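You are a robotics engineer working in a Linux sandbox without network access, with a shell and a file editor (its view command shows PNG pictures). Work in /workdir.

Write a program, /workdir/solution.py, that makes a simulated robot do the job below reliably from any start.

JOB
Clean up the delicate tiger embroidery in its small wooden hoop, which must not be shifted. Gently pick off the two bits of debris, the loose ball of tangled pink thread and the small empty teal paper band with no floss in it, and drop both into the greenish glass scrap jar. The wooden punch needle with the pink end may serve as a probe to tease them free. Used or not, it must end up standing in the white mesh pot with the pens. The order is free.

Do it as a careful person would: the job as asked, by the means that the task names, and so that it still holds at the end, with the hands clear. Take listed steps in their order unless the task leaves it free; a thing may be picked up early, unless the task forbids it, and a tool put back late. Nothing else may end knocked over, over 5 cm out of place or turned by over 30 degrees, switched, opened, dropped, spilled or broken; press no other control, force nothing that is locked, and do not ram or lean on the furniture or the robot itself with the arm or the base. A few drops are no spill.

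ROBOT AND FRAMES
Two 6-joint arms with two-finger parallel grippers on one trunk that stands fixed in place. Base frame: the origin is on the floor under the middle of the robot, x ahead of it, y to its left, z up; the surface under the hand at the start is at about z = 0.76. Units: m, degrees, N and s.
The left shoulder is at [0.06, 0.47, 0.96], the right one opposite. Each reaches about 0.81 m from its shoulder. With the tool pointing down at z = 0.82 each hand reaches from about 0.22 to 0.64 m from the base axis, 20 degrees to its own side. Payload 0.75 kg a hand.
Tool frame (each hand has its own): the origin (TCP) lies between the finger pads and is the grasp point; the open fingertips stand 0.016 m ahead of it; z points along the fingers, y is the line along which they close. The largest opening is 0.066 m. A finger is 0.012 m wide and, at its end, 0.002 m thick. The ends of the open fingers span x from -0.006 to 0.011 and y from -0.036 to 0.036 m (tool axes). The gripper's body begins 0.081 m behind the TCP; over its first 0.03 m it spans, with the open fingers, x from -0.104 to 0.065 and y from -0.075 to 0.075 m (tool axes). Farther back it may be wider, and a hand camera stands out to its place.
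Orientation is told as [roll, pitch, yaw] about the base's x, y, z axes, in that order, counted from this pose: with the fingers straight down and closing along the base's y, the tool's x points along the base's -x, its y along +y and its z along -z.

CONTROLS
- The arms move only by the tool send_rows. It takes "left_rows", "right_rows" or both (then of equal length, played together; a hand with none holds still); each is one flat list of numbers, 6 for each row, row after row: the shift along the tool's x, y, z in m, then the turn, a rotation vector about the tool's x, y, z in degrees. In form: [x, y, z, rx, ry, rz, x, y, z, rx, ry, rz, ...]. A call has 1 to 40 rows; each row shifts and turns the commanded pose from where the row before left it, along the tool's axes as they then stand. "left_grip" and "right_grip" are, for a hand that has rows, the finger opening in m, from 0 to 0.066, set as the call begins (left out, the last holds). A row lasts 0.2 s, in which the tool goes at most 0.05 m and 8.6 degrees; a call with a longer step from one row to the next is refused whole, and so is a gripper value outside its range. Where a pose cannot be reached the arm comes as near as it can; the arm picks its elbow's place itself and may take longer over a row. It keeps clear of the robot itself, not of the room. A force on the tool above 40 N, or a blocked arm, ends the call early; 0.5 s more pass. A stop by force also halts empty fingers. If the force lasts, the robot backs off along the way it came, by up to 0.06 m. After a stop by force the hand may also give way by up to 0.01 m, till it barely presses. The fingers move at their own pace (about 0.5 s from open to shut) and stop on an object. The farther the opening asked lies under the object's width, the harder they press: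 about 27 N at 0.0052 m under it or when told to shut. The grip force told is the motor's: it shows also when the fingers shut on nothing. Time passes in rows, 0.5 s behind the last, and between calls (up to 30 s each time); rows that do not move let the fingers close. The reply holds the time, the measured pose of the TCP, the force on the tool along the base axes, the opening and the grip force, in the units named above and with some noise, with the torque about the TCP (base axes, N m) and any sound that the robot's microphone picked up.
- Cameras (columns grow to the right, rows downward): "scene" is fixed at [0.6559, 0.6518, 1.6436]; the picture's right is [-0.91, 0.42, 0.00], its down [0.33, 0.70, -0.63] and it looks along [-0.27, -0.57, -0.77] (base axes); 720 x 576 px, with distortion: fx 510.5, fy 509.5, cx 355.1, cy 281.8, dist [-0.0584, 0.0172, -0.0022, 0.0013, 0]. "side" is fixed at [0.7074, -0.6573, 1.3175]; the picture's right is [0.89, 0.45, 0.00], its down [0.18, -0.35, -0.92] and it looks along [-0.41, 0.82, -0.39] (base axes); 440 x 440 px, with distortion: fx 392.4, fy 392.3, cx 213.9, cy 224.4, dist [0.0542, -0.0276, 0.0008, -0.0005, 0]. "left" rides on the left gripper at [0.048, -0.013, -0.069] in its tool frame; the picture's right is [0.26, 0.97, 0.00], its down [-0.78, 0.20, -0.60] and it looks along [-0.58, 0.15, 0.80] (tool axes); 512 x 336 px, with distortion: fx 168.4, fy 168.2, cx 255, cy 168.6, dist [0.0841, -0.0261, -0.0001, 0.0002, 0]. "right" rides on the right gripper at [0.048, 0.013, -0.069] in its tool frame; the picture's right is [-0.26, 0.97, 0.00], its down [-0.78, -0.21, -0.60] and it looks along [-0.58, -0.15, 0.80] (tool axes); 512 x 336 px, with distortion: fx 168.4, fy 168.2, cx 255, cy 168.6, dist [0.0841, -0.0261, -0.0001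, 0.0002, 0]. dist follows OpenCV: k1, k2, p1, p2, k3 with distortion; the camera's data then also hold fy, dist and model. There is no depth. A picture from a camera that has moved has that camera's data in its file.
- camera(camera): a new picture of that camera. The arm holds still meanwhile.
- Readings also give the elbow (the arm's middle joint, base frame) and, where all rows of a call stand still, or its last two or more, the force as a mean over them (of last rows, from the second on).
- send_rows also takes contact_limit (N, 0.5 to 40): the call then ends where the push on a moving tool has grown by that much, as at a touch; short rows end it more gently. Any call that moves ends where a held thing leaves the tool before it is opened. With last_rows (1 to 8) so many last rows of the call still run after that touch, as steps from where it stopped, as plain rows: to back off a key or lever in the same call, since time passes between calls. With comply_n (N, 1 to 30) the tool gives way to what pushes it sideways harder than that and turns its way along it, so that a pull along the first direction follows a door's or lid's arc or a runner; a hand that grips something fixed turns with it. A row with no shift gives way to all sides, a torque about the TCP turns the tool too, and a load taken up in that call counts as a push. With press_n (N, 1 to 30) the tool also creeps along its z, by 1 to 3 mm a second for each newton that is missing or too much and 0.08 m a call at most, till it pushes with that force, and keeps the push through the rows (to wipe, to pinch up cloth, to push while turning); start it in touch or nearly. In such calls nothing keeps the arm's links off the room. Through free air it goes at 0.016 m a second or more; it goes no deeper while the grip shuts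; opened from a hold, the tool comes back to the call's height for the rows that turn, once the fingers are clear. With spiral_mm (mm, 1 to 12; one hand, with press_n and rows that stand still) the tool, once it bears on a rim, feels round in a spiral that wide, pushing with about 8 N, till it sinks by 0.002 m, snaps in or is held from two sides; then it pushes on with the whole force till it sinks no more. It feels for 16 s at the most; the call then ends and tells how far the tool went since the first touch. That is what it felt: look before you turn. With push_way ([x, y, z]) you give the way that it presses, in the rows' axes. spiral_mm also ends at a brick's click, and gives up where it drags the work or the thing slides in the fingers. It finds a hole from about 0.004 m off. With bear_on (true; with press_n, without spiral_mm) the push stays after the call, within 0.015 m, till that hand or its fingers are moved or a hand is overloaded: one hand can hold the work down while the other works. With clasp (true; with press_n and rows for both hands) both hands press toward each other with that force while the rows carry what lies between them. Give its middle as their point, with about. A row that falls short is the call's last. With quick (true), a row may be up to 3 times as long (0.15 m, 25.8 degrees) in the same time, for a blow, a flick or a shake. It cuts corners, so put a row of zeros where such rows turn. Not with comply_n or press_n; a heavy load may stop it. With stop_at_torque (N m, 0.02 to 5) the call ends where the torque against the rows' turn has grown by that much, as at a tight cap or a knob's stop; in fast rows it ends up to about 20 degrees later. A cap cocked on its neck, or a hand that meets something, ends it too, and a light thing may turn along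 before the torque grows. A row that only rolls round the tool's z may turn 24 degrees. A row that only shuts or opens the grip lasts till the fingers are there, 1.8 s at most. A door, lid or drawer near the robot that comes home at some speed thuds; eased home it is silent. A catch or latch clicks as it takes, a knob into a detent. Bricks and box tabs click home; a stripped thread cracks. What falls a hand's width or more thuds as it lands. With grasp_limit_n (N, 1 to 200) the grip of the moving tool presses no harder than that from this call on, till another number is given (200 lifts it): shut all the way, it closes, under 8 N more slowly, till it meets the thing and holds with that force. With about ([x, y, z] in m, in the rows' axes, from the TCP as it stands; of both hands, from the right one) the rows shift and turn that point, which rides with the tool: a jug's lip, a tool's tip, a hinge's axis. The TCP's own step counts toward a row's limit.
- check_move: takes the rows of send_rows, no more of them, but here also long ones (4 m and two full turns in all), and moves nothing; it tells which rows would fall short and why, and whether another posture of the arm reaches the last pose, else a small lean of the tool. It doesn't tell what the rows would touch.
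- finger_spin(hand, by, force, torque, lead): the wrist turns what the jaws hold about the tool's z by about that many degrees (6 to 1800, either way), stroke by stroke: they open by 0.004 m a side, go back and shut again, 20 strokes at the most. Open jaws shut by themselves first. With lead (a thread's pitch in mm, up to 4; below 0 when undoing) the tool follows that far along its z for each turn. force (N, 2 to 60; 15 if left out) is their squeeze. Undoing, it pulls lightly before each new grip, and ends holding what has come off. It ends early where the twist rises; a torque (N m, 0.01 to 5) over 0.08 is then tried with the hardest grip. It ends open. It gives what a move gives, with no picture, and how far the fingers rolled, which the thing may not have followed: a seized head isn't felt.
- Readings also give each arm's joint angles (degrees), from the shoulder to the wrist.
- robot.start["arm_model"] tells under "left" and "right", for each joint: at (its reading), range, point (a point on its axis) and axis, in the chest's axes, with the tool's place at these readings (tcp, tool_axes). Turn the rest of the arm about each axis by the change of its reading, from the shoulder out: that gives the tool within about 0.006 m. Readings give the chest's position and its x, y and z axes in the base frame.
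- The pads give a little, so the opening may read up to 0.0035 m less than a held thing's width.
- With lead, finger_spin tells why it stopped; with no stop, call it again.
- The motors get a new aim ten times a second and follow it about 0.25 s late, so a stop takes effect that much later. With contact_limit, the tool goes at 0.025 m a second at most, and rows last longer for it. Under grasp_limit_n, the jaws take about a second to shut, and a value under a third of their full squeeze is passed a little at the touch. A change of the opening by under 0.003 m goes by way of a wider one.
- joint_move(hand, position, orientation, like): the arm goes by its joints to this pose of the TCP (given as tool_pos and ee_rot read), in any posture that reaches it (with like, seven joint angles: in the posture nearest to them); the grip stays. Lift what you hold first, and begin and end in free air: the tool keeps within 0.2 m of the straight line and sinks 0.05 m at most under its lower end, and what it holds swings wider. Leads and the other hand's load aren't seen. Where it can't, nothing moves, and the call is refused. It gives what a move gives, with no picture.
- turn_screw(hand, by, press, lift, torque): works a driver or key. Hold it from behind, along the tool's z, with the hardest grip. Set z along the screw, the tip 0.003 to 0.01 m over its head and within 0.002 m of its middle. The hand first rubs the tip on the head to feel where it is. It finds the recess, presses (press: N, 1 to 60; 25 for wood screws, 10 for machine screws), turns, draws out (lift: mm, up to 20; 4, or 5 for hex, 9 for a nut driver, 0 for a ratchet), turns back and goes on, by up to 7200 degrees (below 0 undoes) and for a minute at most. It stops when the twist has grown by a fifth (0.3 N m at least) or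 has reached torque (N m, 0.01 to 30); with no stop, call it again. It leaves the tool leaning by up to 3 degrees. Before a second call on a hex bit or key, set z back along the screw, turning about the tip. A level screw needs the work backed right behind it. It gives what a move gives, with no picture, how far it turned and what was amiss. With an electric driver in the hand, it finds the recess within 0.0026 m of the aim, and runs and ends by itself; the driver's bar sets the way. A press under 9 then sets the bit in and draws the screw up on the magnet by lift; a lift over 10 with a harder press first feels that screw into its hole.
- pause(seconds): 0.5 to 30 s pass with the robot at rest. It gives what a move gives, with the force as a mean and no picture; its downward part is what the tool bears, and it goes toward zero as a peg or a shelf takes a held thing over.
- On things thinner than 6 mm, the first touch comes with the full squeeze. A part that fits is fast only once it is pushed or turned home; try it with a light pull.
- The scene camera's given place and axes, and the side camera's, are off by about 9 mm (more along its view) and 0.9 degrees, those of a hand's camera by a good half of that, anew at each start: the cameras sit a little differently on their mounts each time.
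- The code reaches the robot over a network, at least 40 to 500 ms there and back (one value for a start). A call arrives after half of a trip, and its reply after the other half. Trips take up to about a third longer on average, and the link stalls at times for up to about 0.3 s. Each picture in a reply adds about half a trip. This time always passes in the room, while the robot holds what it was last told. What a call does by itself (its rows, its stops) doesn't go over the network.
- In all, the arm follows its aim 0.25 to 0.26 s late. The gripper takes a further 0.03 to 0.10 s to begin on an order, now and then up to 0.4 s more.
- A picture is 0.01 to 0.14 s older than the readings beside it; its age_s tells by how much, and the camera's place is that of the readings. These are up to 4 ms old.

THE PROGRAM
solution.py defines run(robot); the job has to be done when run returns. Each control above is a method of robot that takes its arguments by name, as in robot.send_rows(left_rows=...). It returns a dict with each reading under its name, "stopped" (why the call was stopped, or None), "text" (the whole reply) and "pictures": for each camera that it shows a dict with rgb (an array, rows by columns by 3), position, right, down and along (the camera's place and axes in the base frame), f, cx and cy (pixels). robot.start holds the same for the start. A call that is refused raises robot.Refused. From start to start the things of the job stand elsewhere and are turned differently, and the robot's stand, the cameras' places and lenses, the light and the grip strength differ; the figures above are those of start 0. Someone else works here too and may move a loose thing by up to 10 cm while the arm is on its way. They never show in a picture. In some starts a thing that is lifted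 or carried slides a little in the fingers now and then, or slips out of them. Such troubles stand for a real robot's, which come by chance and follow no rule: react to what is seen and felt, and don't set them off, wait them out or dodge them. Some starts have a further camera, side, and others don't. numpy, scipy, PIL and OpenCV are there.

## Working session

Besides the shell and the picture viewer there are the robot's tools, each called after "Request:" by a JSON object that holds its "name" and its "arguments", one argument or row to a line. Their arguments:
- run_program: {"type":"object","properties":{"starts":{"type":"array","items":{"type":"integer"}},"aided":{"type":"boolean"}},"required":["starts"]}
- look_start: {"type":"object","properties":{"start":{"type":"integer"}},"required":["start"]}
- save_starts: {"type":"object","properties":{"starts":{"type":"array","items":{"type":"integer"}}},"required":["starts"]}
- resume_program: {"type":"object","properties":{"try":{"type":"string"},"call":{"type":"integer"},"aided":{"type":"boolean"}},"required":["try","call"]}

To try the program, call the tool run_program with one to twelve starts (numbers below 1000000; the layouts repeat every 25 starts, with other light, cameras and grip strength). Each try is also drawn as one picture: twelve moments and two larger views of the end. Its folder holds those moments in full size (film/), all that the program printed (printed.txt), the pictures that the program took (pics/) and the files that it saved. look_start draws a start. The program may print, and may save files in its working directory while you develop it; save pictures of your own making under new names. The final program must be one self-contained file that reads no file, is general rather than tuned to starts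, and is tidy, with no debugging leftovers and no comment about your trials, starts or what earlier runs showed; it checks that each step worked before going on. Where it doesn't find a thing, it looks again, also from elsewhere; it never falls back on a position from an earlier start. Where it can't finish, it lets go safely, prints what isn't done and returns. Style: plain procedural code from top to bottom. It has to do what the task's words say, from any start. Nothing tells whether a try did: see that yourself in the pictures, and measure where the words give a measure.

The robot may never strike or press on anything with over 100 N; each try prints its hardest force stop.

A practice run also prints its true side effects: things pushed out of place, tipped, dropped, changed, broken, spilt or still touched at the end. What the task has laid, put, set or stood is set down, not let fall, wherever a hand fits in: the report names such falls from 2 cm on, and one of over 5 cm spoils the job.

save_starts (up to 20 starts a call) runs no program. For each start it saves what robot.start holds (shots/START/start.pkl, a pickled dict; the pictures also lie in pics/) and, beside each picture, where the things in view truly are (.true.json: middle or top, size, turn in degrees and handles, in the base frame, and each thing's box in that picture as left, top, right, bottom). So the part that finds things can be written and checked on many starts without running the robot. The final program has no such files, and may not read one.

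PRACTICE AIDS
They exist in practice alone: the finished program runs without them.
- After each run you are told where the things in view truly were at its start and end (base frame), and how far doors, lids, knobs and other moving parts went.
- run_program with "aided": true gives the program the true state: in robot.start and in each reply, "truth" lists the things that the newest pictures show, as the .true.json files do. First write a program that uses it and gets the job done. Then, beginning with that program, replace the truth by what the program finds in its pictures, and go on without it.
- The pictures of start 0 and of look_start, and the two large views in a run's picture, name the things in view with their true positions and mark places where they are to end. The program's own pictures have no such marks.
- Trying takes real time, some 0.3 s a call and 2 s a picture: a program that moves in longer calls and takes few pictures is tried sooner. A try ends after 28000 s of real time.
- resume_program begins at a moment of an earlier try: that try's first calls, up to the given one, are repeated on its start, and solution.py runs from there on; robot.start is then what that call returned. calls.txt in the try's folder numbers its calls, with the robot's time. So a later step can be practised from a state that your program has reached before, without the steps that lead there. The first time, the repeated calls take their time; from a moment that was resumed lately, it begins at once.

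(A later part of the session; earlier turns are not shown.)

View /workdir/shots/6/pics/000_scene.png

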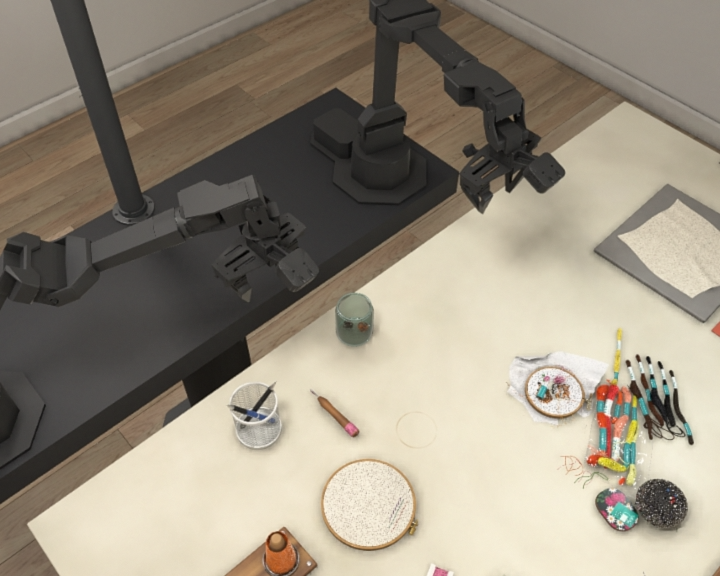

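```bash
cd /workdir && ls && cat dev/build.sh && wc -l parts/*.py && cat parts/a_head.py parts/b_pic.py
```

```text
dev
out
parts
pics
runs
shots
solution.py
start0
cd /workdir; cat parts/[a-y]_*.py > dev/sol.py
case "$1" in
 final) cp dev/sol.py solution.py;;
 dev) cat dev/sol.py $2 dev/hook.py > solution.py;;
esac
  102 parts/a_head.py
  178 parts/b_pic.py
  127 parts/c_find.py
  264 parts/d_arm.py
  175 parts/e_debris.py
  203 parts/f_needle.py
   22 parts/g_run.py
 1071 total
"""Pick two bits of debris off an embroidery into the scrap jar; stand the punch needle in the pen pot.

The arms' readings are some degrees and millimetres off, so every fine step is guided by pictures:
each hand camera is calibrated on its own fingertips, and the things are measured by their outlines.
Lengths are in metres and joint angles in degrees.
"""
from itertools import combinations

import cv2
import numpy as np
from scipy.ndimage import gaussian_filter1d, map_coordinates
from scipy.optimize import least_squares
from scipy.spatial.transform import Rotation

HANDS = ("left", "right")
UP = np.array([0.0, 0.0, 1.0])
TABLE_Z = 0.76
WORK_MIDDLE, WORK_SPAN = np.array([0.5, 0.1, TABLE_Z]), 0.5

# Round things: image to search in, image to measure in, least contrast, least rating, and rings as
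# (radius, height, is a line). A ring that is no line is an edge at which the image falls outward.
ROUND = {
    "hoop": ("linen", "white", 0.05, 0.45, [(0.0500, 0.013, False)]),
    "jar": ("glass", "green", 0.008, 0.42, [(0.0317, 0.0845, True), (0.0353, 0.006, False)]),
    "pot": ("mesh", "cool", 0.008, 0.45, [(0.0390, 0.0960, True), (0.0417, 0.008, False)]),
}
HOOP_INNER, HOOP_CLOTH = 0.050, 0.0133
JAR_RADIUS, JAR_TOP = 0.037, 0.086
POT_RADIUS, POT_INNER, POT_FLOOR, POT_TOP = 0.040, 0.037, 0.002, 0.098
PEN_LENGTH, PEN_RADIUS = 0.142, 0.0055
BULK = {"hoop": (0.054, 0.013), "jar": (JAR_RADIUS, JAR_TOP), "pot": (0.052, 0.128)}  # radius and height to keep out of

# The punch needle: radius by distance from its pink end.
NEEDLE_LENGTH = 0.128
NEEDLE_AT = np.array([0.0, 0.003, 0.023, 0.024, 0.050, 0.073, 0.088, 0.104, 0.105, 0.128])
NEEDLE_RADIUS = np.array([0.0065, 0.0089, 0.0089, 0.0078, 0.0073, 0.0065, 0.0078, 0.003, 0.0015, 0.001])
NEEDLE_HELD_AT, NEEDLE_OPENING, NEEDLE_RELEASE, NEEDLE_GAP = 0.014, 0.036, 0.026, 0.011

# Debris: colour, height of its middle, least and most area from above, and the fingers' opening and
# the gap that they keep from the stitching.
DEBRIS = {
    "thread tangle": ("pink", 0.008, (1.8e-4, 9e-4), 0.040, 0.0050),
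    "paper band": ("teal", 0.003, (1.2e-4, 9e-4), 0.038, 0.0038),
}
PINCH_FORCE = 6
IN_JAR = 25

# The gripper in tool axes: the fingertips' edge, and the slopes of a finger's two visible edges.
TIP_Z, TIP_FRONT, TIP_BACK, PAD_X = 0.016, 0.0086, -0.0017, 0.003
FRONT_EDGE, BACK_EDGE = np.array([0.195, 0.446, -1.0]), np.array([-0.328, 0.080, -1.0])
OPEN = 0.066

# The arms: links, usable joint ranges, and how far a joint's command runs ahead of it, falling and rising.
SHOULDER = {"left": np.array([0.06, 0.47, 0.96]), "right": np.array([0.06, -0.47, 0.96])}
UPPER_ARM, FOREARM, HAND_LENGTH, WRIST_REACH = 0.3059, 0.3, 0.2, 0.598
WRIST_AXES = np.array([[0.0, 0.0, -1.0], [0.0, 1.0, 0.0], [1.0, 0.0, 0.0]])
JOINT_LOW, JOINT_HIGH = np.array([-110, 10, 20, -165, 20, -165]), np.array([110, 130, 145, 165, 122, 165])
LEAD_FALLING, LEAD_RISING = np.array([-0.1, -0.5, -0.55, -0.15, -0.25, -0.15]), np.array([0.1, 1.3, 0.2, 0.15, 0.25, 0.15])
JOINT_SLACK = np.array([0.12, 0.5, 0.4, 0.35, 0.35, 0.6])
LEAD_RESTING, STALL = 0.15, 0.008
DOWN = np.diag([-1.0, 1.0, -1.0])
TRAVEL_Z = 0.96
ATTEMPTS = 10


# ---------------------------------------------------------------- geometry

def unit(v):
    return v / np.maximum(np.linalg.norm(v, axis=-1, keepdims=True), 1e-12)


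def turn(vector):
    return Rotation.from_rotvec(vector).as_matrix()


def swing(a, b):
    """The shortest rotation that takes direction a to direction b."""
    axis = np.cross(a, b)
    return turn(unit(axis) * np.arctan2(np.linalg.norm(axis), a @ b))


def heading(angle):
    return np.stack([np.cos(angle), np.sin(angle), np.zeros_like(angle)], -1)


def grid(*ranges):
    return np.stack(np.meshgrid(*ranges, indexing="ij"), -1).reshape(-1, len(ranges))


def ramp(value, low, high):
    return np.clip((value - low) / (high - low), 0, 1)


def flat_distance(a, b):
    return np.linalg.norm((a - b)[..., :2], axis=-1)


def segment_distance(points, a, b):
    share = np.clip((points - a) @ (b - a) / ((b - a) @ (b - a)), 0, 1)
    return np.linalg.norm(points - a - share[..., None] * (b - a), axis=-1)


# ---------------------------------------------------------------- pictures

def project(view, points):
    local = (points - view["place"]) @ view["axes"]
    depth = np.maximum(local[..., 2], 1e-3)
    x, y = local[..., 0] / depth, local[..., 1] / depth
    k1, k2, p1, p2, k3 = view["dist"]
    r2 = np.minimum(x * x + y * y, 3.2)
    gain = 1 + r2 * (k1 + r2 * (k2 + r2 * k3))
    x, y = np.clip(x, -5, 5), np.clip(y, -5, 5)
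    bent = np.stack([x * gain + 2 * p1 * x * y + p2 * (r2 + 2 * x * x),
                     y * gain + 2 * p2 * x * y + p1 * (r2 + 2 * y * y)], -1)
    return bent * view["focal"] + view["centre"]


def sample(image, pixels, outside=0.0):
    return map_coordinates(image, [pixels[..., 1], pixels[..., 0]], order=1, cval=outside)


def blur(image, sigma):
    return cv2.GaussianBlur(image, (0, 0), sigma)


def make_view(picture):
    """A camera's geometry, and its picture as feature images balanced on the table's colour."""
    axes = np.column_stack([picture["right"], picture["down"], picture["along"]])
    view = {"place": np.array(picture["position"], float), "axes": Rotation.from_matrix(axes).as_matrix(),
            "focal": np.array([picture["f"], picture.get("fy", picture["f"])]),
            "centre": np.array([picture["cx"], picture["cy"]]), "dist": picture.get("dist", np.zeros(5)),
            "slack": 0.015}
    rgb = blur(picture["rgb"].astype(np.float32), 0.6) + 10
    table = project(view, grid(np.arange(0.26, 0.72, 0.01), np.arange(-0.25, 0.7, 0.01), [TABLE_Z]))
    colours = np.stack([sample(rgb[..., c], table) for c in range(3)], -1)
    colours = colours[colours[:, 1] > 0]
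    if len(colours) < 100:
        colours = rgb[::4, ::4].reshape(-1, 3)
    plain = np.median(colours[colours[:, 1] >= 0.7 * np.percentile(colours[:, 1], 90)], axis=0)
    r, g, b = np.log(rgb / plain).transpose(2, 0, 1)
    view.update(
        light=np.exp(g), white=np.exp(b), green=g - r, cool=b - r, unlike_wood=np.exp(g) - np.exp(r),
        linen=ramp(b, -1.0, 0.0),
        glass=ramp(g - r, 0.02, 0.12) * ramp(g - r, 0.5, 0.35) * ramp(g - b, -0.04, 0.0) * ramp(g, -1.6, -1.2),
        mesh=ramp(b - r, -0.02, 0.12) * ramp(g, -1.4, -0.8),
        teal=ramp(g - r, 0.2, 0.4) * ramp(b - g, -0.15, -0.05) * ramp(b - g, 0.45, 0.3),
        pink=ramp(r - g, 0.12, 0.3) * ramp(b - g, 0.0, 0.12),
        brown=ramp(r - g, 0.08, 0.22) * ramp(b - g, -0.02, -0.12))
    return view


def top_view(view, image, middle, span, step, normal=UP):
    """An image redrawn on a plane, and the place of each of its cells."""
    side = np.arange(-span, span + step / 2, step)
    cells = grid(side, side, [0.0]) @ swing(UP, normal).T + middle
    cells = cells.reshape(len(side), len(side), 3)
    return sample(image, project(view, cells)).astype(np.float32), cells


def peaks(heat, count, apart):
    """The cells of the highest local maxima, best first."""
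    tops = np.argwhere((heat >= cv2.dilate(heat, np.ones((apart, apart)))) & (heat > 0))
    return [tuple(cell) for cell in tops[np.argsort(-heat[tuple(tops.T)])[:count]]]


def trace(image, pixels, normals, reach, ridge):
    """Shift along each normal to the strongest rising edge (or ridge that wide), and its strength."""
    steps = np.arange(-reach - 6, reach + 6.1, 0.25)
    lines = pixels[:, None] + steps[None, :, None] * normals[:, None]
    profile = sample(image, lines, np.nan)
    if ridge:
        response = 2 * (gaussian_filter1d(profile, 2 * ridge, truncate=3) - gaussian_filter1d(profile, 4 * ridge, truncate=3))
    else:
        response = 4 * gaussian_filter1d(profile, 2.0, order=1)
    response, steps = np.nan_to_num(response[:, 24:-24]), steps[24:-24]
    best, each = np.clip(response.argmax(1), 1, len(steps) - 2), np.arange(len(pixels))
    before, top, after = (response[each, best + k] for k in (-1, 0, 1))
    shift = steps[best] + 0.25 * np.clip(0.5 * (before - after) / np.minimum(before - 2 * top + after, -1e-9), -1, 1)
    return shift, np.where((top >= before) & (top >= after), top, 0)


def fit_outline(shape, guess, spread, reaches, floor):
    """Fit a model's curves to the pictures. Returns its parameters and each curve's share that is seen.

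    shape(parameters) lists the curves as (view, image, ridge width or 0, points, tangents).
    """
    found = guess
    for reach in reaches:
        marks = []
        for view, image, ridge, points, tangents in shape(found):
            pixels = project(view, points)
            normals = unit(project(view, points + 1e-4 * tangents) - pixels) @ np.array([[0, 1], [-1, 0]])
            shift, strength = trace(image, pixels, normals, reach, ridge)
            marks.append((pixels + shift[:, None] * normals, normals, strength > floor))

        def gaps(values):
            return [((project(curve[0], curve[3]) - mark) * normals).sum(1) * strong
                    for curve, (mark, normals, strong) in zip(shape(values), marks)]

        found = least_squares(lambda values: np.concatenate(gaps(values) + [0.5 * (values - guess) / spread]),
                              found, loss="cauchy", f_scale=max(0.4, reach / 5), x_scale=spread, max_nfev=15).x
    return found, np.array([np.mean(mark[2] & (abs(gap) < 0.7)) for mark, gap in zip(marks, gaps(found))])


# ---------------------------------------------------------------- finding things

def finger_outline(opening):
    points, tangents = [], []
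    for side in (-1, 1):
        mirror = np.array([1, side, 1])
        front, back = (np.array([x, opening / 2, TIP_Z]) * mirror for x in (TIP_FRONT, TIP_BACK))
        for start, way, low, high, sense in ((front, FRONT_EDGE * mirror, 0.003, 0.022, -side),
                                             (front, back - front, 0.2, 0.8, side),
                                             (back, BACK_EDGE * mirror, 0.004, 0.028, side)):
            points.append(start + np.linspace(low, high, 12)[:, None] * way)
            tangents.append(np.tile(unit(way) * sense, (12, 1)))
    return np.concatenate(points), np.concatenate(tangents)


def find_mount(view, opening):
    """A hand camera's true place and axes in the tool frame, from its picture of the fingers, or None."""
    points, tangents = finger_outline(opening)
    pixels = project(view, points)
    normals = unit(project(view, points + 1e-4 * tangents) - pixels) @ np.array([[0, 1], [-1, 0]])
    shifts = grid(np.arange(-0.013, 0.0131, 0.001), np.arange(-0.012, 0.0121, 0.001), np.arange(-0.02, 0.0201, 0.002))
    tried, light = project(view, points[::2] - shifts[:, None]), blur(view["light"], 1.2)
    contrast = (sample(light, tried + 2 * normals[::2]) - sample(light, tried - 2 * normals[::2])).mean(1)

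    def mounted(values):
        return dict(view, place=view["place"] + values[:3], axes=turn(values[3:]) @ view["axes"])

    values, seen = fit_outline(
        lambda values: [(mounted(values), view["light"], 0, points[part], tangents[part])
                        for part in np.arange(72).reshape(6, 12)],
        np.r_[shifts[contrast.argmax()], 0, 0, 0], np.full(6, 0.008), (4, 2, 2), 0.04)
    return (mounted(values)["place"], mounted(values)["axes"]) if seen.min() > 0.5 and seen.mean() > 0.8 else None


def ring(values, radius, height):
    """Points and tangents of a ring on a thing whose foot and tilt are given by five values."""
    outward = heading(np.linspace(0, 2 * np.pi, 90, endpoint=False))
    tilt = turn(np.r_[values[3:], 0])
    return values[:3] + (radius * outward + height * UP) @ tilt.T, np.cross(UP, outward) @ tilt.T


def find_round(view, name, near=WORK_MIDDLE, span=WORK_SPAN):
    """The hoop, jar or pot in a view, as its foot's middle, its upward axis and a rating, or None."""
    search, feature, floor, least, rings = ROUND[name]
    image, slack, step, border = view[feature], view["slack"], 0.002, 32
    cell_radius = np.linalg.norm(grid(*[np.arange(-border, border + 1) * step] * 2), axis=1)

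    def band(radius):
        weights = np.exp(-0.5 * ((cell_radius - radius) / 0.0013) ** 2).astype(np.float32)
        return weights.reshape(2 * border + 1, -1) / weights.sum()

    candidates = []
    for lift in np.arange(-2, 3) * 0.01 if slack > 0.03 else [0.0]:
        heat = 0
        for index, (radius, height, line) in enumerate(rings):
            middle = np.r_[near[:2], TABLE_Z + height + lift]
            redrawn, cells = top_view(view, view[search], middle, span + border * step, step)
            inner, on, outer = (cv2.filter2D(redrawn, -1, band(radius + shift))[border:-border, border:-border]
                                for shift in ((-0.005, 0, 0.005) if line else (-0.003, 0, 0.0025)))
            match = on - 0.3 * inner - 0.7 * outer if line else inner - outer
            heat = heat + (cv2.dilate(match, np.ones((1 + 2 * round(slack * 50),) * 2)) if index else match)
        candidates += [(heat[cell], cells[border:, border:][cell] - height * UP) for cell in peaks(heat, 3, 9)]

    best, falling = None, -image
    for _, foot in sorted(candidates, key=lambda candidate: -candidate[0])[:4]:
        width = np.clip(0.003 * view["focal"][0] / np.linalg.norm(foot + rings[0][1] * UP - view["place"]), 1.8, 3.5)
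        values, seen = fit_outline(
            lambda values: [(view, image if line else falling, width * line, *ring(values, radius, height))
                            for radius, height, line in rings],
            np.r_[foot, 0, 0], np.r_[0.02, 0.02, 0.3 * slack, slack, slack], (5, 3, 2), floor)
        rating = seen.prod() ** (1 / len(rings))
        if rating > (best["rating"] if best else least):
            best = {"foot": values[:3], "up": turn(np.r_[values[3:], 0])[:, 2], "rating": rating}
    return best
```

```bash
cd /workdir && cat parts/c_find.py
```

```text
def find_debris(view, name, near, span, normal=UP):
    """Blobs of this debris's colour and size on the plane through near, largest first."""
    colour, height, (least, most) = DEBRIS[name][:3]
    step = max(0.0005, span / 250)
    redrawn, cells = top_view(view, view[colour], near + height * normal, span, step, normal)
    mask = (blur(redrawn, 0.0015 / step) > 0.45).astype(np.uint8)
    blobs = []
    for contour in cv2.findContours(mask, cv2.RETR_EXTERNAL, cv2.CHAIN_APPROX_SIMPLE)[0]:
        area = cv2.contourArea(contour) * step ** 2
        corners = cv2.boxPoints(cv2.minAreaRect(contour))[:, ::-1] @ np.stack(
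            [cells[1, 0] - cells[0, 0], cells[0, 1] - cells[0, 0]]) + cells[0, 0]
        short, long = sorted((corners[1] - corners[0], corners[2] - corners[1]), key=np.linalg.norm)
        if least < area < most and np.linalg.norm(long) < 0.042:
            blobs.append({"foot": corners.mean(0) - height * normal, "way": unit(long), "up": normal, "area": area})
    return sorted(blobs, key=lambda blob: -blob["area"])


def needle_match(view, ends, ways):
    """How well each pose (pink end, direction to the tip) matches a wooden handle in the view."""
    def seen(colour, at, aside=0.0):
        points = ends[:, None] + np.asarray(at)[:, None] * ways[:, None] + aside * across[:, None]
        return sample(view[colour], project(view, points))

    across, at = unit(np.cross(ways, ends - view["place"])), np.linspace(0.03, 0.095, 7)
    body = (seen("brown", at, 0.003) + seen("brown", at, -0.003)) / 2
    flanks = (seen("brown", at, 0.014) + seen("brown", at, -0.014)) / 2
    return (body - flanks).mean(1) - 0.2 * seen("brown", [0.112])[:, 0] + 0.2 * seen("pink", [0.008, 0.019]).mean(1)


def fit_needle(views, end, way, spread):
    """Refine the needle's pose on its outline. The rating is the share of the outline seen in each view."""
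    first = unit(np.cross(way, UP if abs(way[2]) < 0.9 else [1.0, 0.0, 0.0]))
    at = np.r_[np.linspace(0.006, 0.020, 6), np.linspace(0.028, 0.085, 16), np.linspace(0.091, 0.101, 6)]
    radius = np.interp(at, NEEDLE_AT, NEEDLE_RADIUS)
    slope = (np.interp(at + 1e-4, NEEDLE_AT, NEEDLE_RADIUS) - radius) / 1e-4
    arc = np.linspace(-0.8, 0.8, 7)[:, None]

    def pose(values):
        return end + values[:3], unit(way + values[3] * first + values[4] * np.cross(way, first))

    def shape(values):
        start, along = pose(values)
        curves = []
        for view in views:
            across = unit(np.cross(along, start - view["place"]))
            facing = np.cross(along, across)
            points = [start + at[:, None] * along + side * radius[:, None] * across for side in (1, -1)]
            tangents = [-side * along - slope[:, None] * across for side in (1, -1)]
            for place, size in ((0.0232, 0.009), (0.104, 0.002)):
                points.append(start + place * along + size * (np.cos(arc) * facing + np.sin(arc) * across))
                tangents.append(np.cos(arc) * across - np.sin(arc) * facing)
            curves.append((view, view["unlike_wood"], 0, np.concatenate(points), np.concatenate(tangents)))
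        return curves

    values, seen = fit_outline(shape, np.zeros(5), spread, (4, 3, 2), 0.008)
    start, along = pose(values)
    return {"end": start, "way": along, "rating": seen}


def find_lying_needle(view, near=WORK_MIDDLE, span=WORK_SPAN):
    """The needle lying on the table, or None."""
    redrawn, cells = top_view(view, view["pink"], np.r_[near[:2], TABLE_Z + 0.009], span, 0.002)
    heat = blur(redrawn, 2.5)
    spots = [cells[cell] for cell in peaks(heat * (heat > 0.3), 30, 7)]
    if not spots:
        return None
    ways = np.tile(heading(np.radians(np.arange(0, 360, 3.0))), (len(spots), 1))
    ends = np.repeat(spots, 120, axis=0) - 0.013 * ways
    match = needle_match(view, ends, ways)
    if match.max() < 0.6:
        return None
    needle = fit_needle([view], ends[match.argmax()], ways[match.argmax()], np.array([0.02, 0.02, 0.01, 0.2, 0.07]))
    rays = needle["end"] + np.outer([0, 0.09], needle["way"]) - view["place"]
    end, neck = view["place"] + rays * (TABLE_Z + 0.009 - view["place"][2]) / rays[:, 2:]
    return {"end": end, "way": unit(neck - end), "rating": needle["rating"]} if needle["rating"][0] > 0.6 else None


def seen_from_pot(view, pot):
    """The same view in the pot's own frame: origin under its middle, z truly up."""
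    level = swing(pot["up"], UP)
    return dict(view, place=level @ (view["place"] - pot["foot"]), axes=level @ view["axes"])


def find_pens(views):
    """The pens that lean in the pot, as their ends in the pot's frame: lines that are dark in all views."""
    angles = np.radians(grid(np.arange(0, 360, 4.0), np.arange(130, 231, 4.0)))
    feet = (POT_INNER - PEN_RADIUS) * heading(angles[:, 0]) + 0.006 * UP
    ways = unit((POT_INNER - PEN_RADIUS) * heading(angles.sum(1)) + POT_TOP * UP - feet)
    points = feet[:, None] + np.linspace(0.01, 0.125, 16)[:, None] * ways[:, None]
    match = np.min([sample(ramp(blur(view["light"], 1.0), 0.75, 0.15), project(view, points))
                    for view in views], axis=0).mean(1)
    pens = []
    while len(pens) < 2 and match.max() > 0.2:
        best = match.argmax()
        pens.append((feet[best], feet[best] + PEN_LENGTH * ways[best]))
        match[(segment_distance(points, *pens[-1]) < 0.016).mean(1) > 0.5] = 0
    return pens


def find_held_needle(views, end, way):
    """The needle near an expected pose, from views in the pot's frame, or None."""
    if len(views) < 2:
        return None
    shifts = grid(*[np.arange(-0.028, 0.029, 0.004)] * 3)
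    for tilts in ([np.zeros(3)], grid(*[np.radians([-12, -6, 0, 6, 12])] * 2, [0.0])):
        ways = np.repeat(turn(tilts) @ way, len(shifts), axis=0)
        ends = end + 0.06 * (way - ways) + np.tile(shifts, (len(tilts), 1))
        best = sum(needle_match(view, ends, ways) for view in views).argmax()
        end, way, shifts = ends[best], ways[best], grid(*[np.arange(-0.006, 0.0061, 0.002)] * 3)
    needle = fit_needle(views, end, way, np.array([0.01, 0.01, 0.01, 0.1, 0.1]))
    note("held", needle)
    return needle if (needle["rating"] > 0.35).sum() >= 2 else None


def find_standing_needle(views):
    """Whether two of these views in the pot's frame show the needle standing on its tip in it."""
    if len(views) < 2:
        return False
    spots = grid(*[np.arange(-0.036, 0.037, 0.004)] * 2, [0.0])
    spots = spots[np.linalg.norm(spots, axis=1) < POT_INNER]
    tips, rims = np.repeat(spots[::3], len(spots), axis=0) + POT_FLOOR * UP, np.tile(spots, (len(spots[::3]), 1))
    ways = unit(tips - rims - POT_TOP * UP)
    match = np.sort([needle_match(view, tips - NEEDLE_LENGTH * ways, ways) for view in views], axis=0)[-2:].mean(0)
    note("standing", match.max(), tips[match.argmax()], ways[match.argmax()])
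    return match.max() > 0.45
```

```bash
cd /workdir && cat parts/d_arm.py parts/e_debris.py
```

```text
# ---------------------------------------------------------------- the arms

def joints(hand, place, axes):
    """Joint angles for tool poses: azimuth, upper arm's rise, elbow's bend, and the wrist's three."""
    wrist = place - HAND_LENGTH * axes[..., 2] - SHOULDER[hand]
    reach = np.clip(np.linalg.norm(wrist, axis=-1), 0.05, WRIST_REACH)
    azimuth = np.arctan2(wrist[..., 1], wrist[..., 0])
    rise = np.arcsin(unit(wrist)[..., 2]) + np.arccos((UPPER_ARM ** 2 + reach ** 2 - FOREARM ** 2) / (2 * UPPER_ARM * reach))
    bend = np.arccos((reach ** 2 - UPPER_ARM ** 2 - FOREARM ** 2) / (2 * UPPER_ARM * FOREARM))
    forearm = Rotation.from_euler("ZY", np.stack([azimuth, bend - rise], -1))
    m = forearm.inv().as_matrix() @ axes @ WRIST_AXES
    return np.degrees(np.stack([azimuth, rise, bend, np.arctan2(m[..., 1, 0], -m[..., 2, 0]),
                                np.arccos(np.clip(m[..., 0, 0], -1, 1)), np.arctan2(m[..., 0, 1], m[..., 0, 2])], -1))


def tool_at(hand, angles):
    """The tool's place and axes at these joint angles."""
    upper, forearm = (Rotation.from_euler("ZY", [angles[0], bend - angles[1]], degrees=True).as_matrix()
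                      for bend in (0, angles[2]))
    axes = forearm @ Rotation.from_euler("XYX", angles[3:], degrees=True).as_matrix() @ WRIST_AXES.T
    return SHOULDER[hand] + UPPER_ARM * upper[:, 0] + FOREARM * forearm[:, 0] + HAND_LENGTH * axes[:, 2], axes


def joint_room(hand, place, axes):
    """How many degrees the tightest joint has left at these poses; below zero they are out of reach."""
    angles = joints(hand, place, axes)
    return np.minimum(angles - JOINT_LOW, JOINT_HIGH - angles).min(-1)


def pose(rig, hand):
    reading = rig["reading"]
    return (np.array(reading[hand + "_tool_pos"]),
            Rotation.from_euler("xyz", reading[hand + "_ee_rot"], degrees=True).as_matrix() @ DOWN)


def opening(rig, hand):
    return rig["reading"][hand + "_grip_width"]


def holds(rig, hand):
    return rig["shut"][hand] and opening(rig, hand) > 0.003


def send(rig, hand, rows, **options):
    """Play rows on one hand. After a stop, which leaves no lead in the command, the fingers get time to settle."""
    rig["reading"] = rig["robot"].send_rows(**{hand + "_rows": np.ravel(rows).tolist()}, **options)
    if not rig["reading"]["stopped"]:
        return True
    rig["lead"][hand], rig["reading"] = np.zeros(6), rig["robot"].pause(seconds=1.0)
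    return False


def grip(rig, hand, width, limit=200):
    rig["shut"][hand] = width == 0
    send(rig, hand, np.zeros((2, 6)), grasp_limit_n=limit, **{hand + "_grip": float(width)})


def rows_through(hand, aims):
    """Rows that take the commanded pose through these joint angles, and two that let the arm come to rest."""
    (place, axes), rows = tool_at(hand, aims[0]), []
    for next_place, next_axes in (tool_at(hand, aim) for aim in aims[1:]):
        shift, twist = next_place - place, Rotation.from_matrix(axes.T @ next_axes).as_rotvec()
        parts = 1 + int(max(np.linalg.norm(shift) / 0.045, np.linalg.norm(twist) / 0.14))
        rows += [np.r_[shift @ axes @ turn(twist * part / parts), np.degrees(twist)] / parts for part in range(parts)]
        place, axes = next_place, next_axes
    return rows + [np.zeros(6)] * 2


def drive(rig, hand, place, axes, pace=0.03):
    """Move in a straight line from the measured pose, leading each joint through its friction's dead band.

    The pace is the length of a row. Returns False if the move was stopped.
    """
    here, turned = pose(rig, hand)
    first, last, lead = joints(hand, here, turned), joints(hand, place, axes), rig["lead"][hand]
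    last = np.where(((last - first) * lead < 0) & (abs(last - first) < JOINT_SLACK), first, last)
    shift, before, aims = tool_at(hand, last)[0] - here, first, [first + lead]
    count = 2 + int(max(np.linalg.norm(shift) / pace, abs(last - first).max() / (150 * pace)))
    for share in np.linspace(0, 1, count + 1)[1:]:
        angles = joints(hand, here + share * shift, tool_at(hand, first + share * (last - first))[1])
        rate = (angles - before) * count
        before, lead = angles, np.where(abs(rate) < JOINT_SLACK, lead, np.where(rate > 0, LEAD_RISING, LEAD_FALLING))
        aims.append(angles + lead)
    rig["lead"][hand], rows = lead, rows_through(hand, aims)
    return all(send(rig, hand, rows[start:start + 40]) for start in range(0, len(rows), 40))


def creep(rig, hand, way, depth):
    """Go on in small steps till the depth is reached or the tool stalls. Returns the way gone.

    The command is then eased, so that the tool neither presses nor sinks on.
    """
    (start, axes), sent, gone = pose(rig, hand), 0.0, 0.0
    while depth - gone > 0.001 and sent - gone < STALL:
        step = np.clip(0.5 * (depth - gone), 0.0008, 0.003)
        if not send(rig, hand, [np.r_[step * way @ axes, 0, 0, 0], np.zeros(6)]):
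            return gone
        sent, gone = sent + step, (pose(rig, hand)[0] - start) @ way
    place, axes = pose(rig, hand)
    pressing = joints(hand, place + max(sent - gone, 0) * way, axes) + rig["lead"][hand]
    rig["lead"][hand][1] = LEAD_RESTING
    send(rig, hand, rows_through(hand, [pressing, joints(hand, place, axes) + rig["lead"][hand]])[:-1])
    return gone


def travel(rig, hand, place, axes, height=TRAVEL_Z, pace=0.03):
    """Go up, across above everything on the table, and down to a pose. Returns False if stopped."""
    here, turned = pose(rig, hand)
    across = flat_distance(here, place) > 0.04 or Rotation.from_matrix(turned.T @ axes).magnitude() > 0.7
    if across and here[2] < height - 0.015 and not drive(rig, hand, np.r_[here[:2], height], turned):
        return False
    if across and place[2] < height and not drive(rig, hand, np.r_[place[:2], height], axes):
        return False
    return drive(rig, hand, place, axes, pace)


def park(rig, hand):
    place = SHOULDER[hand] + [0.26, 0.0, 0.09]
    if np.linalg.norm(pose(rig, hand)[0] - place) > 0.04:
        travel(rig, hand, place, DOWN)


def lift(rig, hand, way):
    """Lift what the fingers have closed on, and note where it came from. Returns whether it is held."""
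    place, axes = rig["taken from"][hand] = pose(rig, hand)
    drive(rig, hand, place + way, axes, 0.006)
    return holds(rig, hand)


def put_back(rig, hand):
    """Set down whatever the hand still holds where it came from."""
    if holds(rig, hand):
        place, axes = rig["taken from"][hand]
        if travel(rig, hand, place + 0.015 * UP, axes, 1.02):
            creep(rig, hand, -UP, pose(rig, hand)[0][2] - place[2] - 0.002)
        grip(rig, hand, opening(rig, hand) + 0.012)
        drive(rig, hand, pose(rig, hand)[0] + 0.04 * UP, pose(rig, hand)[1], 0.008)


def gripper_points(width):
    """Points all over the fingers and the gripper's body, in tool axes."""
    back, across, outward, side = grid(np.linspace(0, 0.097, 20), np.linspace(0, 1, 4), [0, 0.5, 1], [-1, 1]).T
    taper = np.minimum(back, 0.066)
    fingers = np.column_stack([(TIP_FRONT + 0.24 * taper) * across + (-0.004 - 0.46 * taper) * (1 - across),
                               side * (width / 2 + outward * (0.002 + 0.32 * taper)), TIP_Z - back])
    rail = grid([-0.035, 0, 0.035], np.linspace(-0.075, 0.075, 9), [-0.081, -0.11])
    cameras = grid([-0.104, -0.08, -0.055, 0.065], np.linspace(-0.04, 0.04, 5), [-0.081, -0.11, -0.14])
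    wrist = grid([-0.045, 0, 0.045], [-0.045, 0, 0.045], np.linspace(-0.26, -0.14, 5))
    return np.concatenate([fingers, rail, cameras, wrist])


def clearance(points, cylinders):
    """How far each set of points stays from upright cylinders, given as (foot, radius, height)."""
    least = np.ones(points.shape[:-2])
    for foot, radius, height in cylinders:
        gap = np.maximum(flat_distance(points, foot) - radius, points[..., 2] - foot[2] - height)
        least = np.minimum(least, gap.min(-1))
    return least


def placed(points, places, axes):
    return places[..., None, :] + points @ np.swapaxes(axes, -1, -2)


def reaching_down(forward, pitch, roll=0.0):
    """Tool axes whose fingers close across `forward`, pitched toward it and then rolled about it (radians)."""
    across = np.cross(UP, forward)
    level = np.stack([-forward, across, np.broadcast_to(-UP, across.shape)], -1)
    return turn(np.asarray(roll)[..., None] * forward) @ turn(-np.asarray(pitch)[..., None] * across) @ level


# ---------------------------------------------------------------- looking

def hand_view(rig, hand, picture):
    """A hand camera's view from its true mount, which is measured at the first chance."""
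    view = make_view(picture)
    told_place, told_axes = rig["told mount"][hand]
    axes = view["axes"] @ told_axes.T
    place = view["place"] - axes @ told_place
    if rig["mount"][hand] is None and opening(rig, hand) > 0.04:
        rig["mount"][hand] = find_mount(dict(view, place=told_place, axes=told_axes), opening(rig, hand))
    true_place, true_axes = rig["mount"][hand] or rig["told mount"][hand]
    return dict(view, place=place + axes @ true_place, axes=axes @ true_axes, slack=0.07)


def look(rig, camera):
    picture = rig["robot"].camera(camera=camera)["pictures"][camera]
    return hand_view(rig, camera, picture) if camera in HANDS else make_view(picture)


def set_up(robot):
    """What the program keeps track of: readings, the state of each hand, and where things are known to be."""
    rig = {"robot": robot, "reading": robot.start, "known": {}, "first views": [],
           "fixed": [camera for camera in robot.start["pictures"] if camera not in HANDS],
           "lead": {}, "shut": {}, "taken from": {}, "told mount": {}, "mount": {}}
    for hand in HANDS:
        view, (place, axes) = make_view(robot.start["pictures"][hand]), pose(rig, hand)
        rig["told mount"][hand] = (view["place"] - place) @ axes, axes.T @ view["axes"]
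        rig["lead"][hand], rig["shut"][hand], rig["mount"][hand] = np.zeros(6), False, None
        hand_view(rig, hand, robot.start["pictures"][hand])
    return rig


def nearest_hand(place):
    return min(HANDS, key=lambda hand: flat_distance(place, SHOULDER[hand]))


def other(hand):
    return HANDS[1 - HANDS.index(hand)]


def above(hand, place):
    """Axes for a tool at this place: as steep as the arm reaches with ease."""
    axes = reaching_down(unit((place - SHOULDER[hand]) * [1, 1, 0]), np.radians(np.arange(0, 60, 3.0)))
    return axes[np.minimum(joint_room(hand, place, axes), 12).argmax()]


def hover(rig, hand, target, height):
    """A view from the hand as it points at a place from this far above; None if the move was stopped."""
    axes = above(hand, target + height * UP)
    return look(rig, hand) if travel(rig, hand, target + height * axes[:, 2] / axes[2, 2], axes) else None


def views_all_over(rig):
    """Views of the whole table: from the fixed cameras, then from both hands at several places."""
    for hand in HANDS:
        park(rig, hand)
    for camera in rig["fixed"]:
        yield look(rig, camera)
    for x, y in ((0.45, 0.25), (0.6, 0.35), (0.35, 0.45), (0.45, 0.05), (0.45, -0.1), (0.5, -0.35)):
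        target = np.array([x, y, TABLE_Z])
        view = hover(rig, nearest_hand(target), target, 0.26)
        park(rig, nearest_hand(target))
        if view:
            yield view


def locate(rig, name):
    """Search everywhere for a round thing and note roughly where it stands."""
    found = next(filter(None, (find_round(view, name) for view in views_all_over(rig))), None)
    if found:
        rig["known"][name] = np.r_[found["foot"][:2], TABLE_Z]
    return found is not None


def sight(rig, hand, name, height):
    """A view from above a round thing, and the thing in it. If it has left its place, it is searched for."""
    for again in (False, True):
        if (again or name not in rig["known"]) and not locate(rig, name):
            break
        view = hover(rig, hand, rig["known"][name], height)
        if view is None:
            break
        found = find_round(view, name, rig["known"][name], 0.15)
        if found:
            rig["known"][name] = np.r_[found["foot"][:2], TABLE_Z]
            return view, found
    return None, None


def obstacles(rig, names):
    return [(rig["known"][name], *BULK[name]) for name in names if name in rig["known"]]


# ---------------------------------------------------------------- the debris

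def pinch_place(axes, width, middle, floor, up=UP):
    """The tool's place with `middle` between the pads and the lowest fingertip level with the point `floor`."""
    tips = grid([TIP_BACK, TIP_FRONT], [-width / 2 - 0.002, width / 2 + 0.002], [TIP_Z])
    place = middle - PAD_X * axes[..., 0]
    excess = ((placed(tips, place, axes) - floor) @ up).min(-1)
    return place - (excess / (axes[..., 2] @ up))[..., None] * axes[..., 2]


def grasp_merit(rig, hand, places, axes, width, avoid):
    """Rates grasps by the room that the joints and the gripper have; minus infinity rules one out."""
    room = np.minimum(joint_room(hand, places, axes), joint_room(hand, places - 0.05 * axes[..., 2], axes))
    gap = clearance(placed(gripper_points(width), places, axes), obstacles(rig, avoid))
    return np.where((room > 0) & (gap > 0.003), np.minimum(room, 12) + 1000 * np.minimum(gap, 0.015), -np.inf)


def debris_in_hoop(view, hoop, name):
    cloth = hoop["foot"] + HOOP_CLOTH * hoop["up"]
    bits = find_debris(view, name, cloth, HOOP_INNER + 0.015, hoop["up"])
    return next((dict(bit, hoop=hoop["foot"]) for bit in bits if flat_distance(bit["foot"], cloth) < HOOP_INNER + 0.004), None)


def debris_again(view, name, bit):
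    """The same bit of debris in a newer view, or None."""
    if "hoop" in bit:
        hoop = find_round(view, "hoop", bit["hoop"], 0.04)
        return hoop and debris_in_hoop(view, hoop, name)
    return next(iter(find_debris(view, name, bit["foot"], 0.035)), None)


def debris_grasp(rig, hand, name, bit):
    """Tool axes for the debris, or None: steep, but with the elbow bent enough to hold still.

    The fingers close along a side of the band.
    """
    _, height, _, width, _ = DEBRIS[name]
    first, step = (np.arctan2(bit["way"][1], bit["way"][0]), 90) if name == "paper band" else (0.0, 10)
    yaw, pitch = np.radians(grid(np.arange(0, 360, step), np.arange(-30, 46, 2))).T
    forward = heading(first + yaw)
    axes = swing(UP, bit["up"]) @ reaching_down(forward, pitch)
    places = pinch_place(axes, width, bit["foot"] + height * UP, bit["foot"])
    merit = grasp_merit(rig, hand, places, axes, width, ("jar", "pot") if "hoop" in bit else BULK)
    merit += 3 * forward @ unit(bit["foot"] - SHOULDER[hand]) - 20 * abs(pitch)
    merit += 0.5 * np.minimum(joints(hand, places, axes)[:, 2], 43)
    return swing(bit["up"], UP) @ axes[merit.argmax()] if np.isfinite(merit.max()) else None


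def pick_debris(rig, hand, name, bit):
    """Close in on the debris picture by picture, pinch it softly and lift it. Returns whether it is held.

    On the embroidery the fingertips stay in the air, and go a little lower only after an empty pinch.
    Elsewhere they feel for the table.
    """
    _, height, _, width, gap = DEBRIS[name]
    level_axes = debris_grasp(rig, hand, name, bit)
    if level_axes is None:
        return False

    def goal():
        axes, up = swing(UP, bit["up"]) @ level_axes, bit["up"]
        return pinch_place(axes, width, bit["foot"] + height * up, bit["foot"] + gap * up, up), axes

    grip(rig, hand, width)
    for stand_off in [0.065, 0.028] + [0.009] * 6:
        place, axes = goal()
        if not travel(rig, hand, place + stand_off * bit["up"], axes, pace=0.005 + stand_off / 3):
            return False
        seen = debris_again(look(rig, hand), name, bit)
        if seen is None or flat_distance(seen["foot"], bit["foot"]) > 0.008 + stand_off / 3:
            note("lost", seen)
            return False
        bit = seen
        if stand_off > 0.01:
            continue
        depth = (pose(rig, hand)[0] - goal()[0]) @ bit["up"]
        creep(rig, hand, -bit["up"], depth - 0.0004 if "hoop" in bit else depth + 0.02)
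        error = pose(rig, hand)[0] - goal()[0]
        note("down", name, error, error @ bit["up"], joints(hand, *pose(rig, hand)), rig["reading"][hand + "_ee_rot"])
        if "hoop" not in bit:
            bit["foot"], gap = bit["foot"] + (gap + error[2]) * UP, 0.0
        if abs(error @ bit["up"]) < (0.0012 if "hoop" in bit else 0.003) and np.linalg.norm(error) < 0.0045:
            grip(rig, hand, 0.0, PINCH_FORCE)
            note("shut", name, gap + (pose(rig, hand)[0] - goal()[0]) @ bit["up"], opening(rig, hand))
            if holds(rig, hand):
                return lift(rig, hand, 0.03 * UP)
            grip(rig, hand, width)
            gap = 0.8 * gap
    return False


def drop_in_jar(rig, hand):
    """Bring what the hand holds into the jar's mouth and let go. Returns False if it did not get there."""
    jar = sight(rig, hand, "jar", 0.20)[1]
    for stand_off in (0.04, 0.002):
        if not (jar and holds(rig, hand)):
            return False
        mouth = jar["foot"] + JAR_TOP * jar["up"]
        axes = above(hand, mouth + 0.05 * UP)
        if not travel(rig, hand, mouth + stand_off * UP - axes @ [PAD_X, 0, TIP_Z], axes, mouth[2] + 0.06):
            return False
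        jar = find_round(look(rig, hand), "jar", mouth, 0.04)
    place, axes = pose(rig, hand)
    note("jar", jar and place + axes @ [PAD_X, 0, TIP_Z] - jar["foot"] - JAR_TOP * jar["up"], jar and jar["rating"])
    if jar is None or flat_distance(place + axes @ [PAD_X, 0, TIP_Z], jar["foot"] + JAR_TOP * jar["up"]) > 0.01:
        return False
    grip(rig, hand, opening(rig, hand) + 0.014)
    return drive(rig, hand, place + 0.05 * UP, axes)


def in_jar(rig, hand, name):
    """Whether the debris's colour shows on the jar's floor. A second look is taken from right above it."""
    grip(rig, hand, OPEN)
    view, jar = sight(rig, hand, "jar", 0.18)
    for again in (False, True):
        if again and jar:
            place, axes = pose(rig, hand)
            aside = np.cross(jar["up"], np.cross(jar["foot"] - view["place"], jar["up"]))
            view = look(rig, hand) if drive(rig, hand, place + 0.8 * aside, axes) else None
            jar = view and find_round(view, "jar", jar["foot"], 0.04)
        if jar:
            redrawn, cells = top_view(view, view[DEBRIS[name][0]], jar["foot"] + 0.012 * UP, JAR_RADIUS, 0.001)
            note("in jar", name, (redrawn[flat_distance(cells, jar["foot"]) < JAR_RADIUS] > 0.5).sum(), jar["rating"], view["place"] - jar["foot"])
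            if (redrawn[flat_distance(cells, jar["foot"]) < JAR_RADIUS] > 0.5).sum() > IN_JAR:
                return True
    return False


def lay_there_before(rig, name, place):
    """Whether the first pictures already show the debris's colour at this place, reckoned from the hoop."""
    colour, height = DEBRIS[name][:2]
    return any((top_view(view, view[colour], place + hoop["foot"] - rig["known"]["hoop"] + height * UP,
                         0.016, 0.002)[0] > 0.5).sum() > 8 for view, hoop in rig["first views"] if hoop)


def debris_on_table(rig, hand, name, near):
    """Search the table around a place for debris that has fallen or been moved there."""
    for aside in ((0, 0), (-0.1, 0.08), (-0.1, -0.08), (0.06, -0.12), (0.06, 0.12), (-0.2, 0)):
        target = np.r_[near[:2] + aside, TABLE_Z]
        view = hover(rig, hand, target, 0.2)
        for bit in find_debris(view, name, target, 0.2) if view else []:
            note("candidate", bit, lay_there_before(rig, name, bit["foot"]))
            if not lay_there_before(rig, name, bit["foot"]):
                view = hover(rig, hand, bit["foot"], 0.13)
                bit = view and debris_again(view, name, bit)
                if bit:
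                    return bit
    return None


def clear_debris(rig, name):
    """Move one bit of debris from the hoop to the jar. Returns whether it was seen to lie in there."""
    if "hoop" not in rig["known"]:
        return False
    hand, last_held = nearest_hand(rig["known"]["hoop"]), rig["known"]["hoop"]
    for _ in range(ATTEMPTS):
        if not holds(rig, hand):
            grip(rig, hand, OPEN if pose(rig, hand)[0][2] > 0.9 else DEBRIS[name][3])
            view, hoop = sight(rig, hand, "hoop", 0.16)
            bit = hoop and debris_in_hoop(view, hoop, name)
            if not bit and in_jar(rig, hand, name):
                return True
            bit = bit or debris_on_table(rig, hand, name, last_held)
            if not bit:
                return False
            last_held = bit["foot"]
            if not pick_debris(rig, hand, name, bit):
                continue
        if drop_in_jar(rig, hand) and in_jar(rig, hand, name):
            return True
        last_held = pose(rig, hand)[0]
    put_back(rig, hand)
    return False
```

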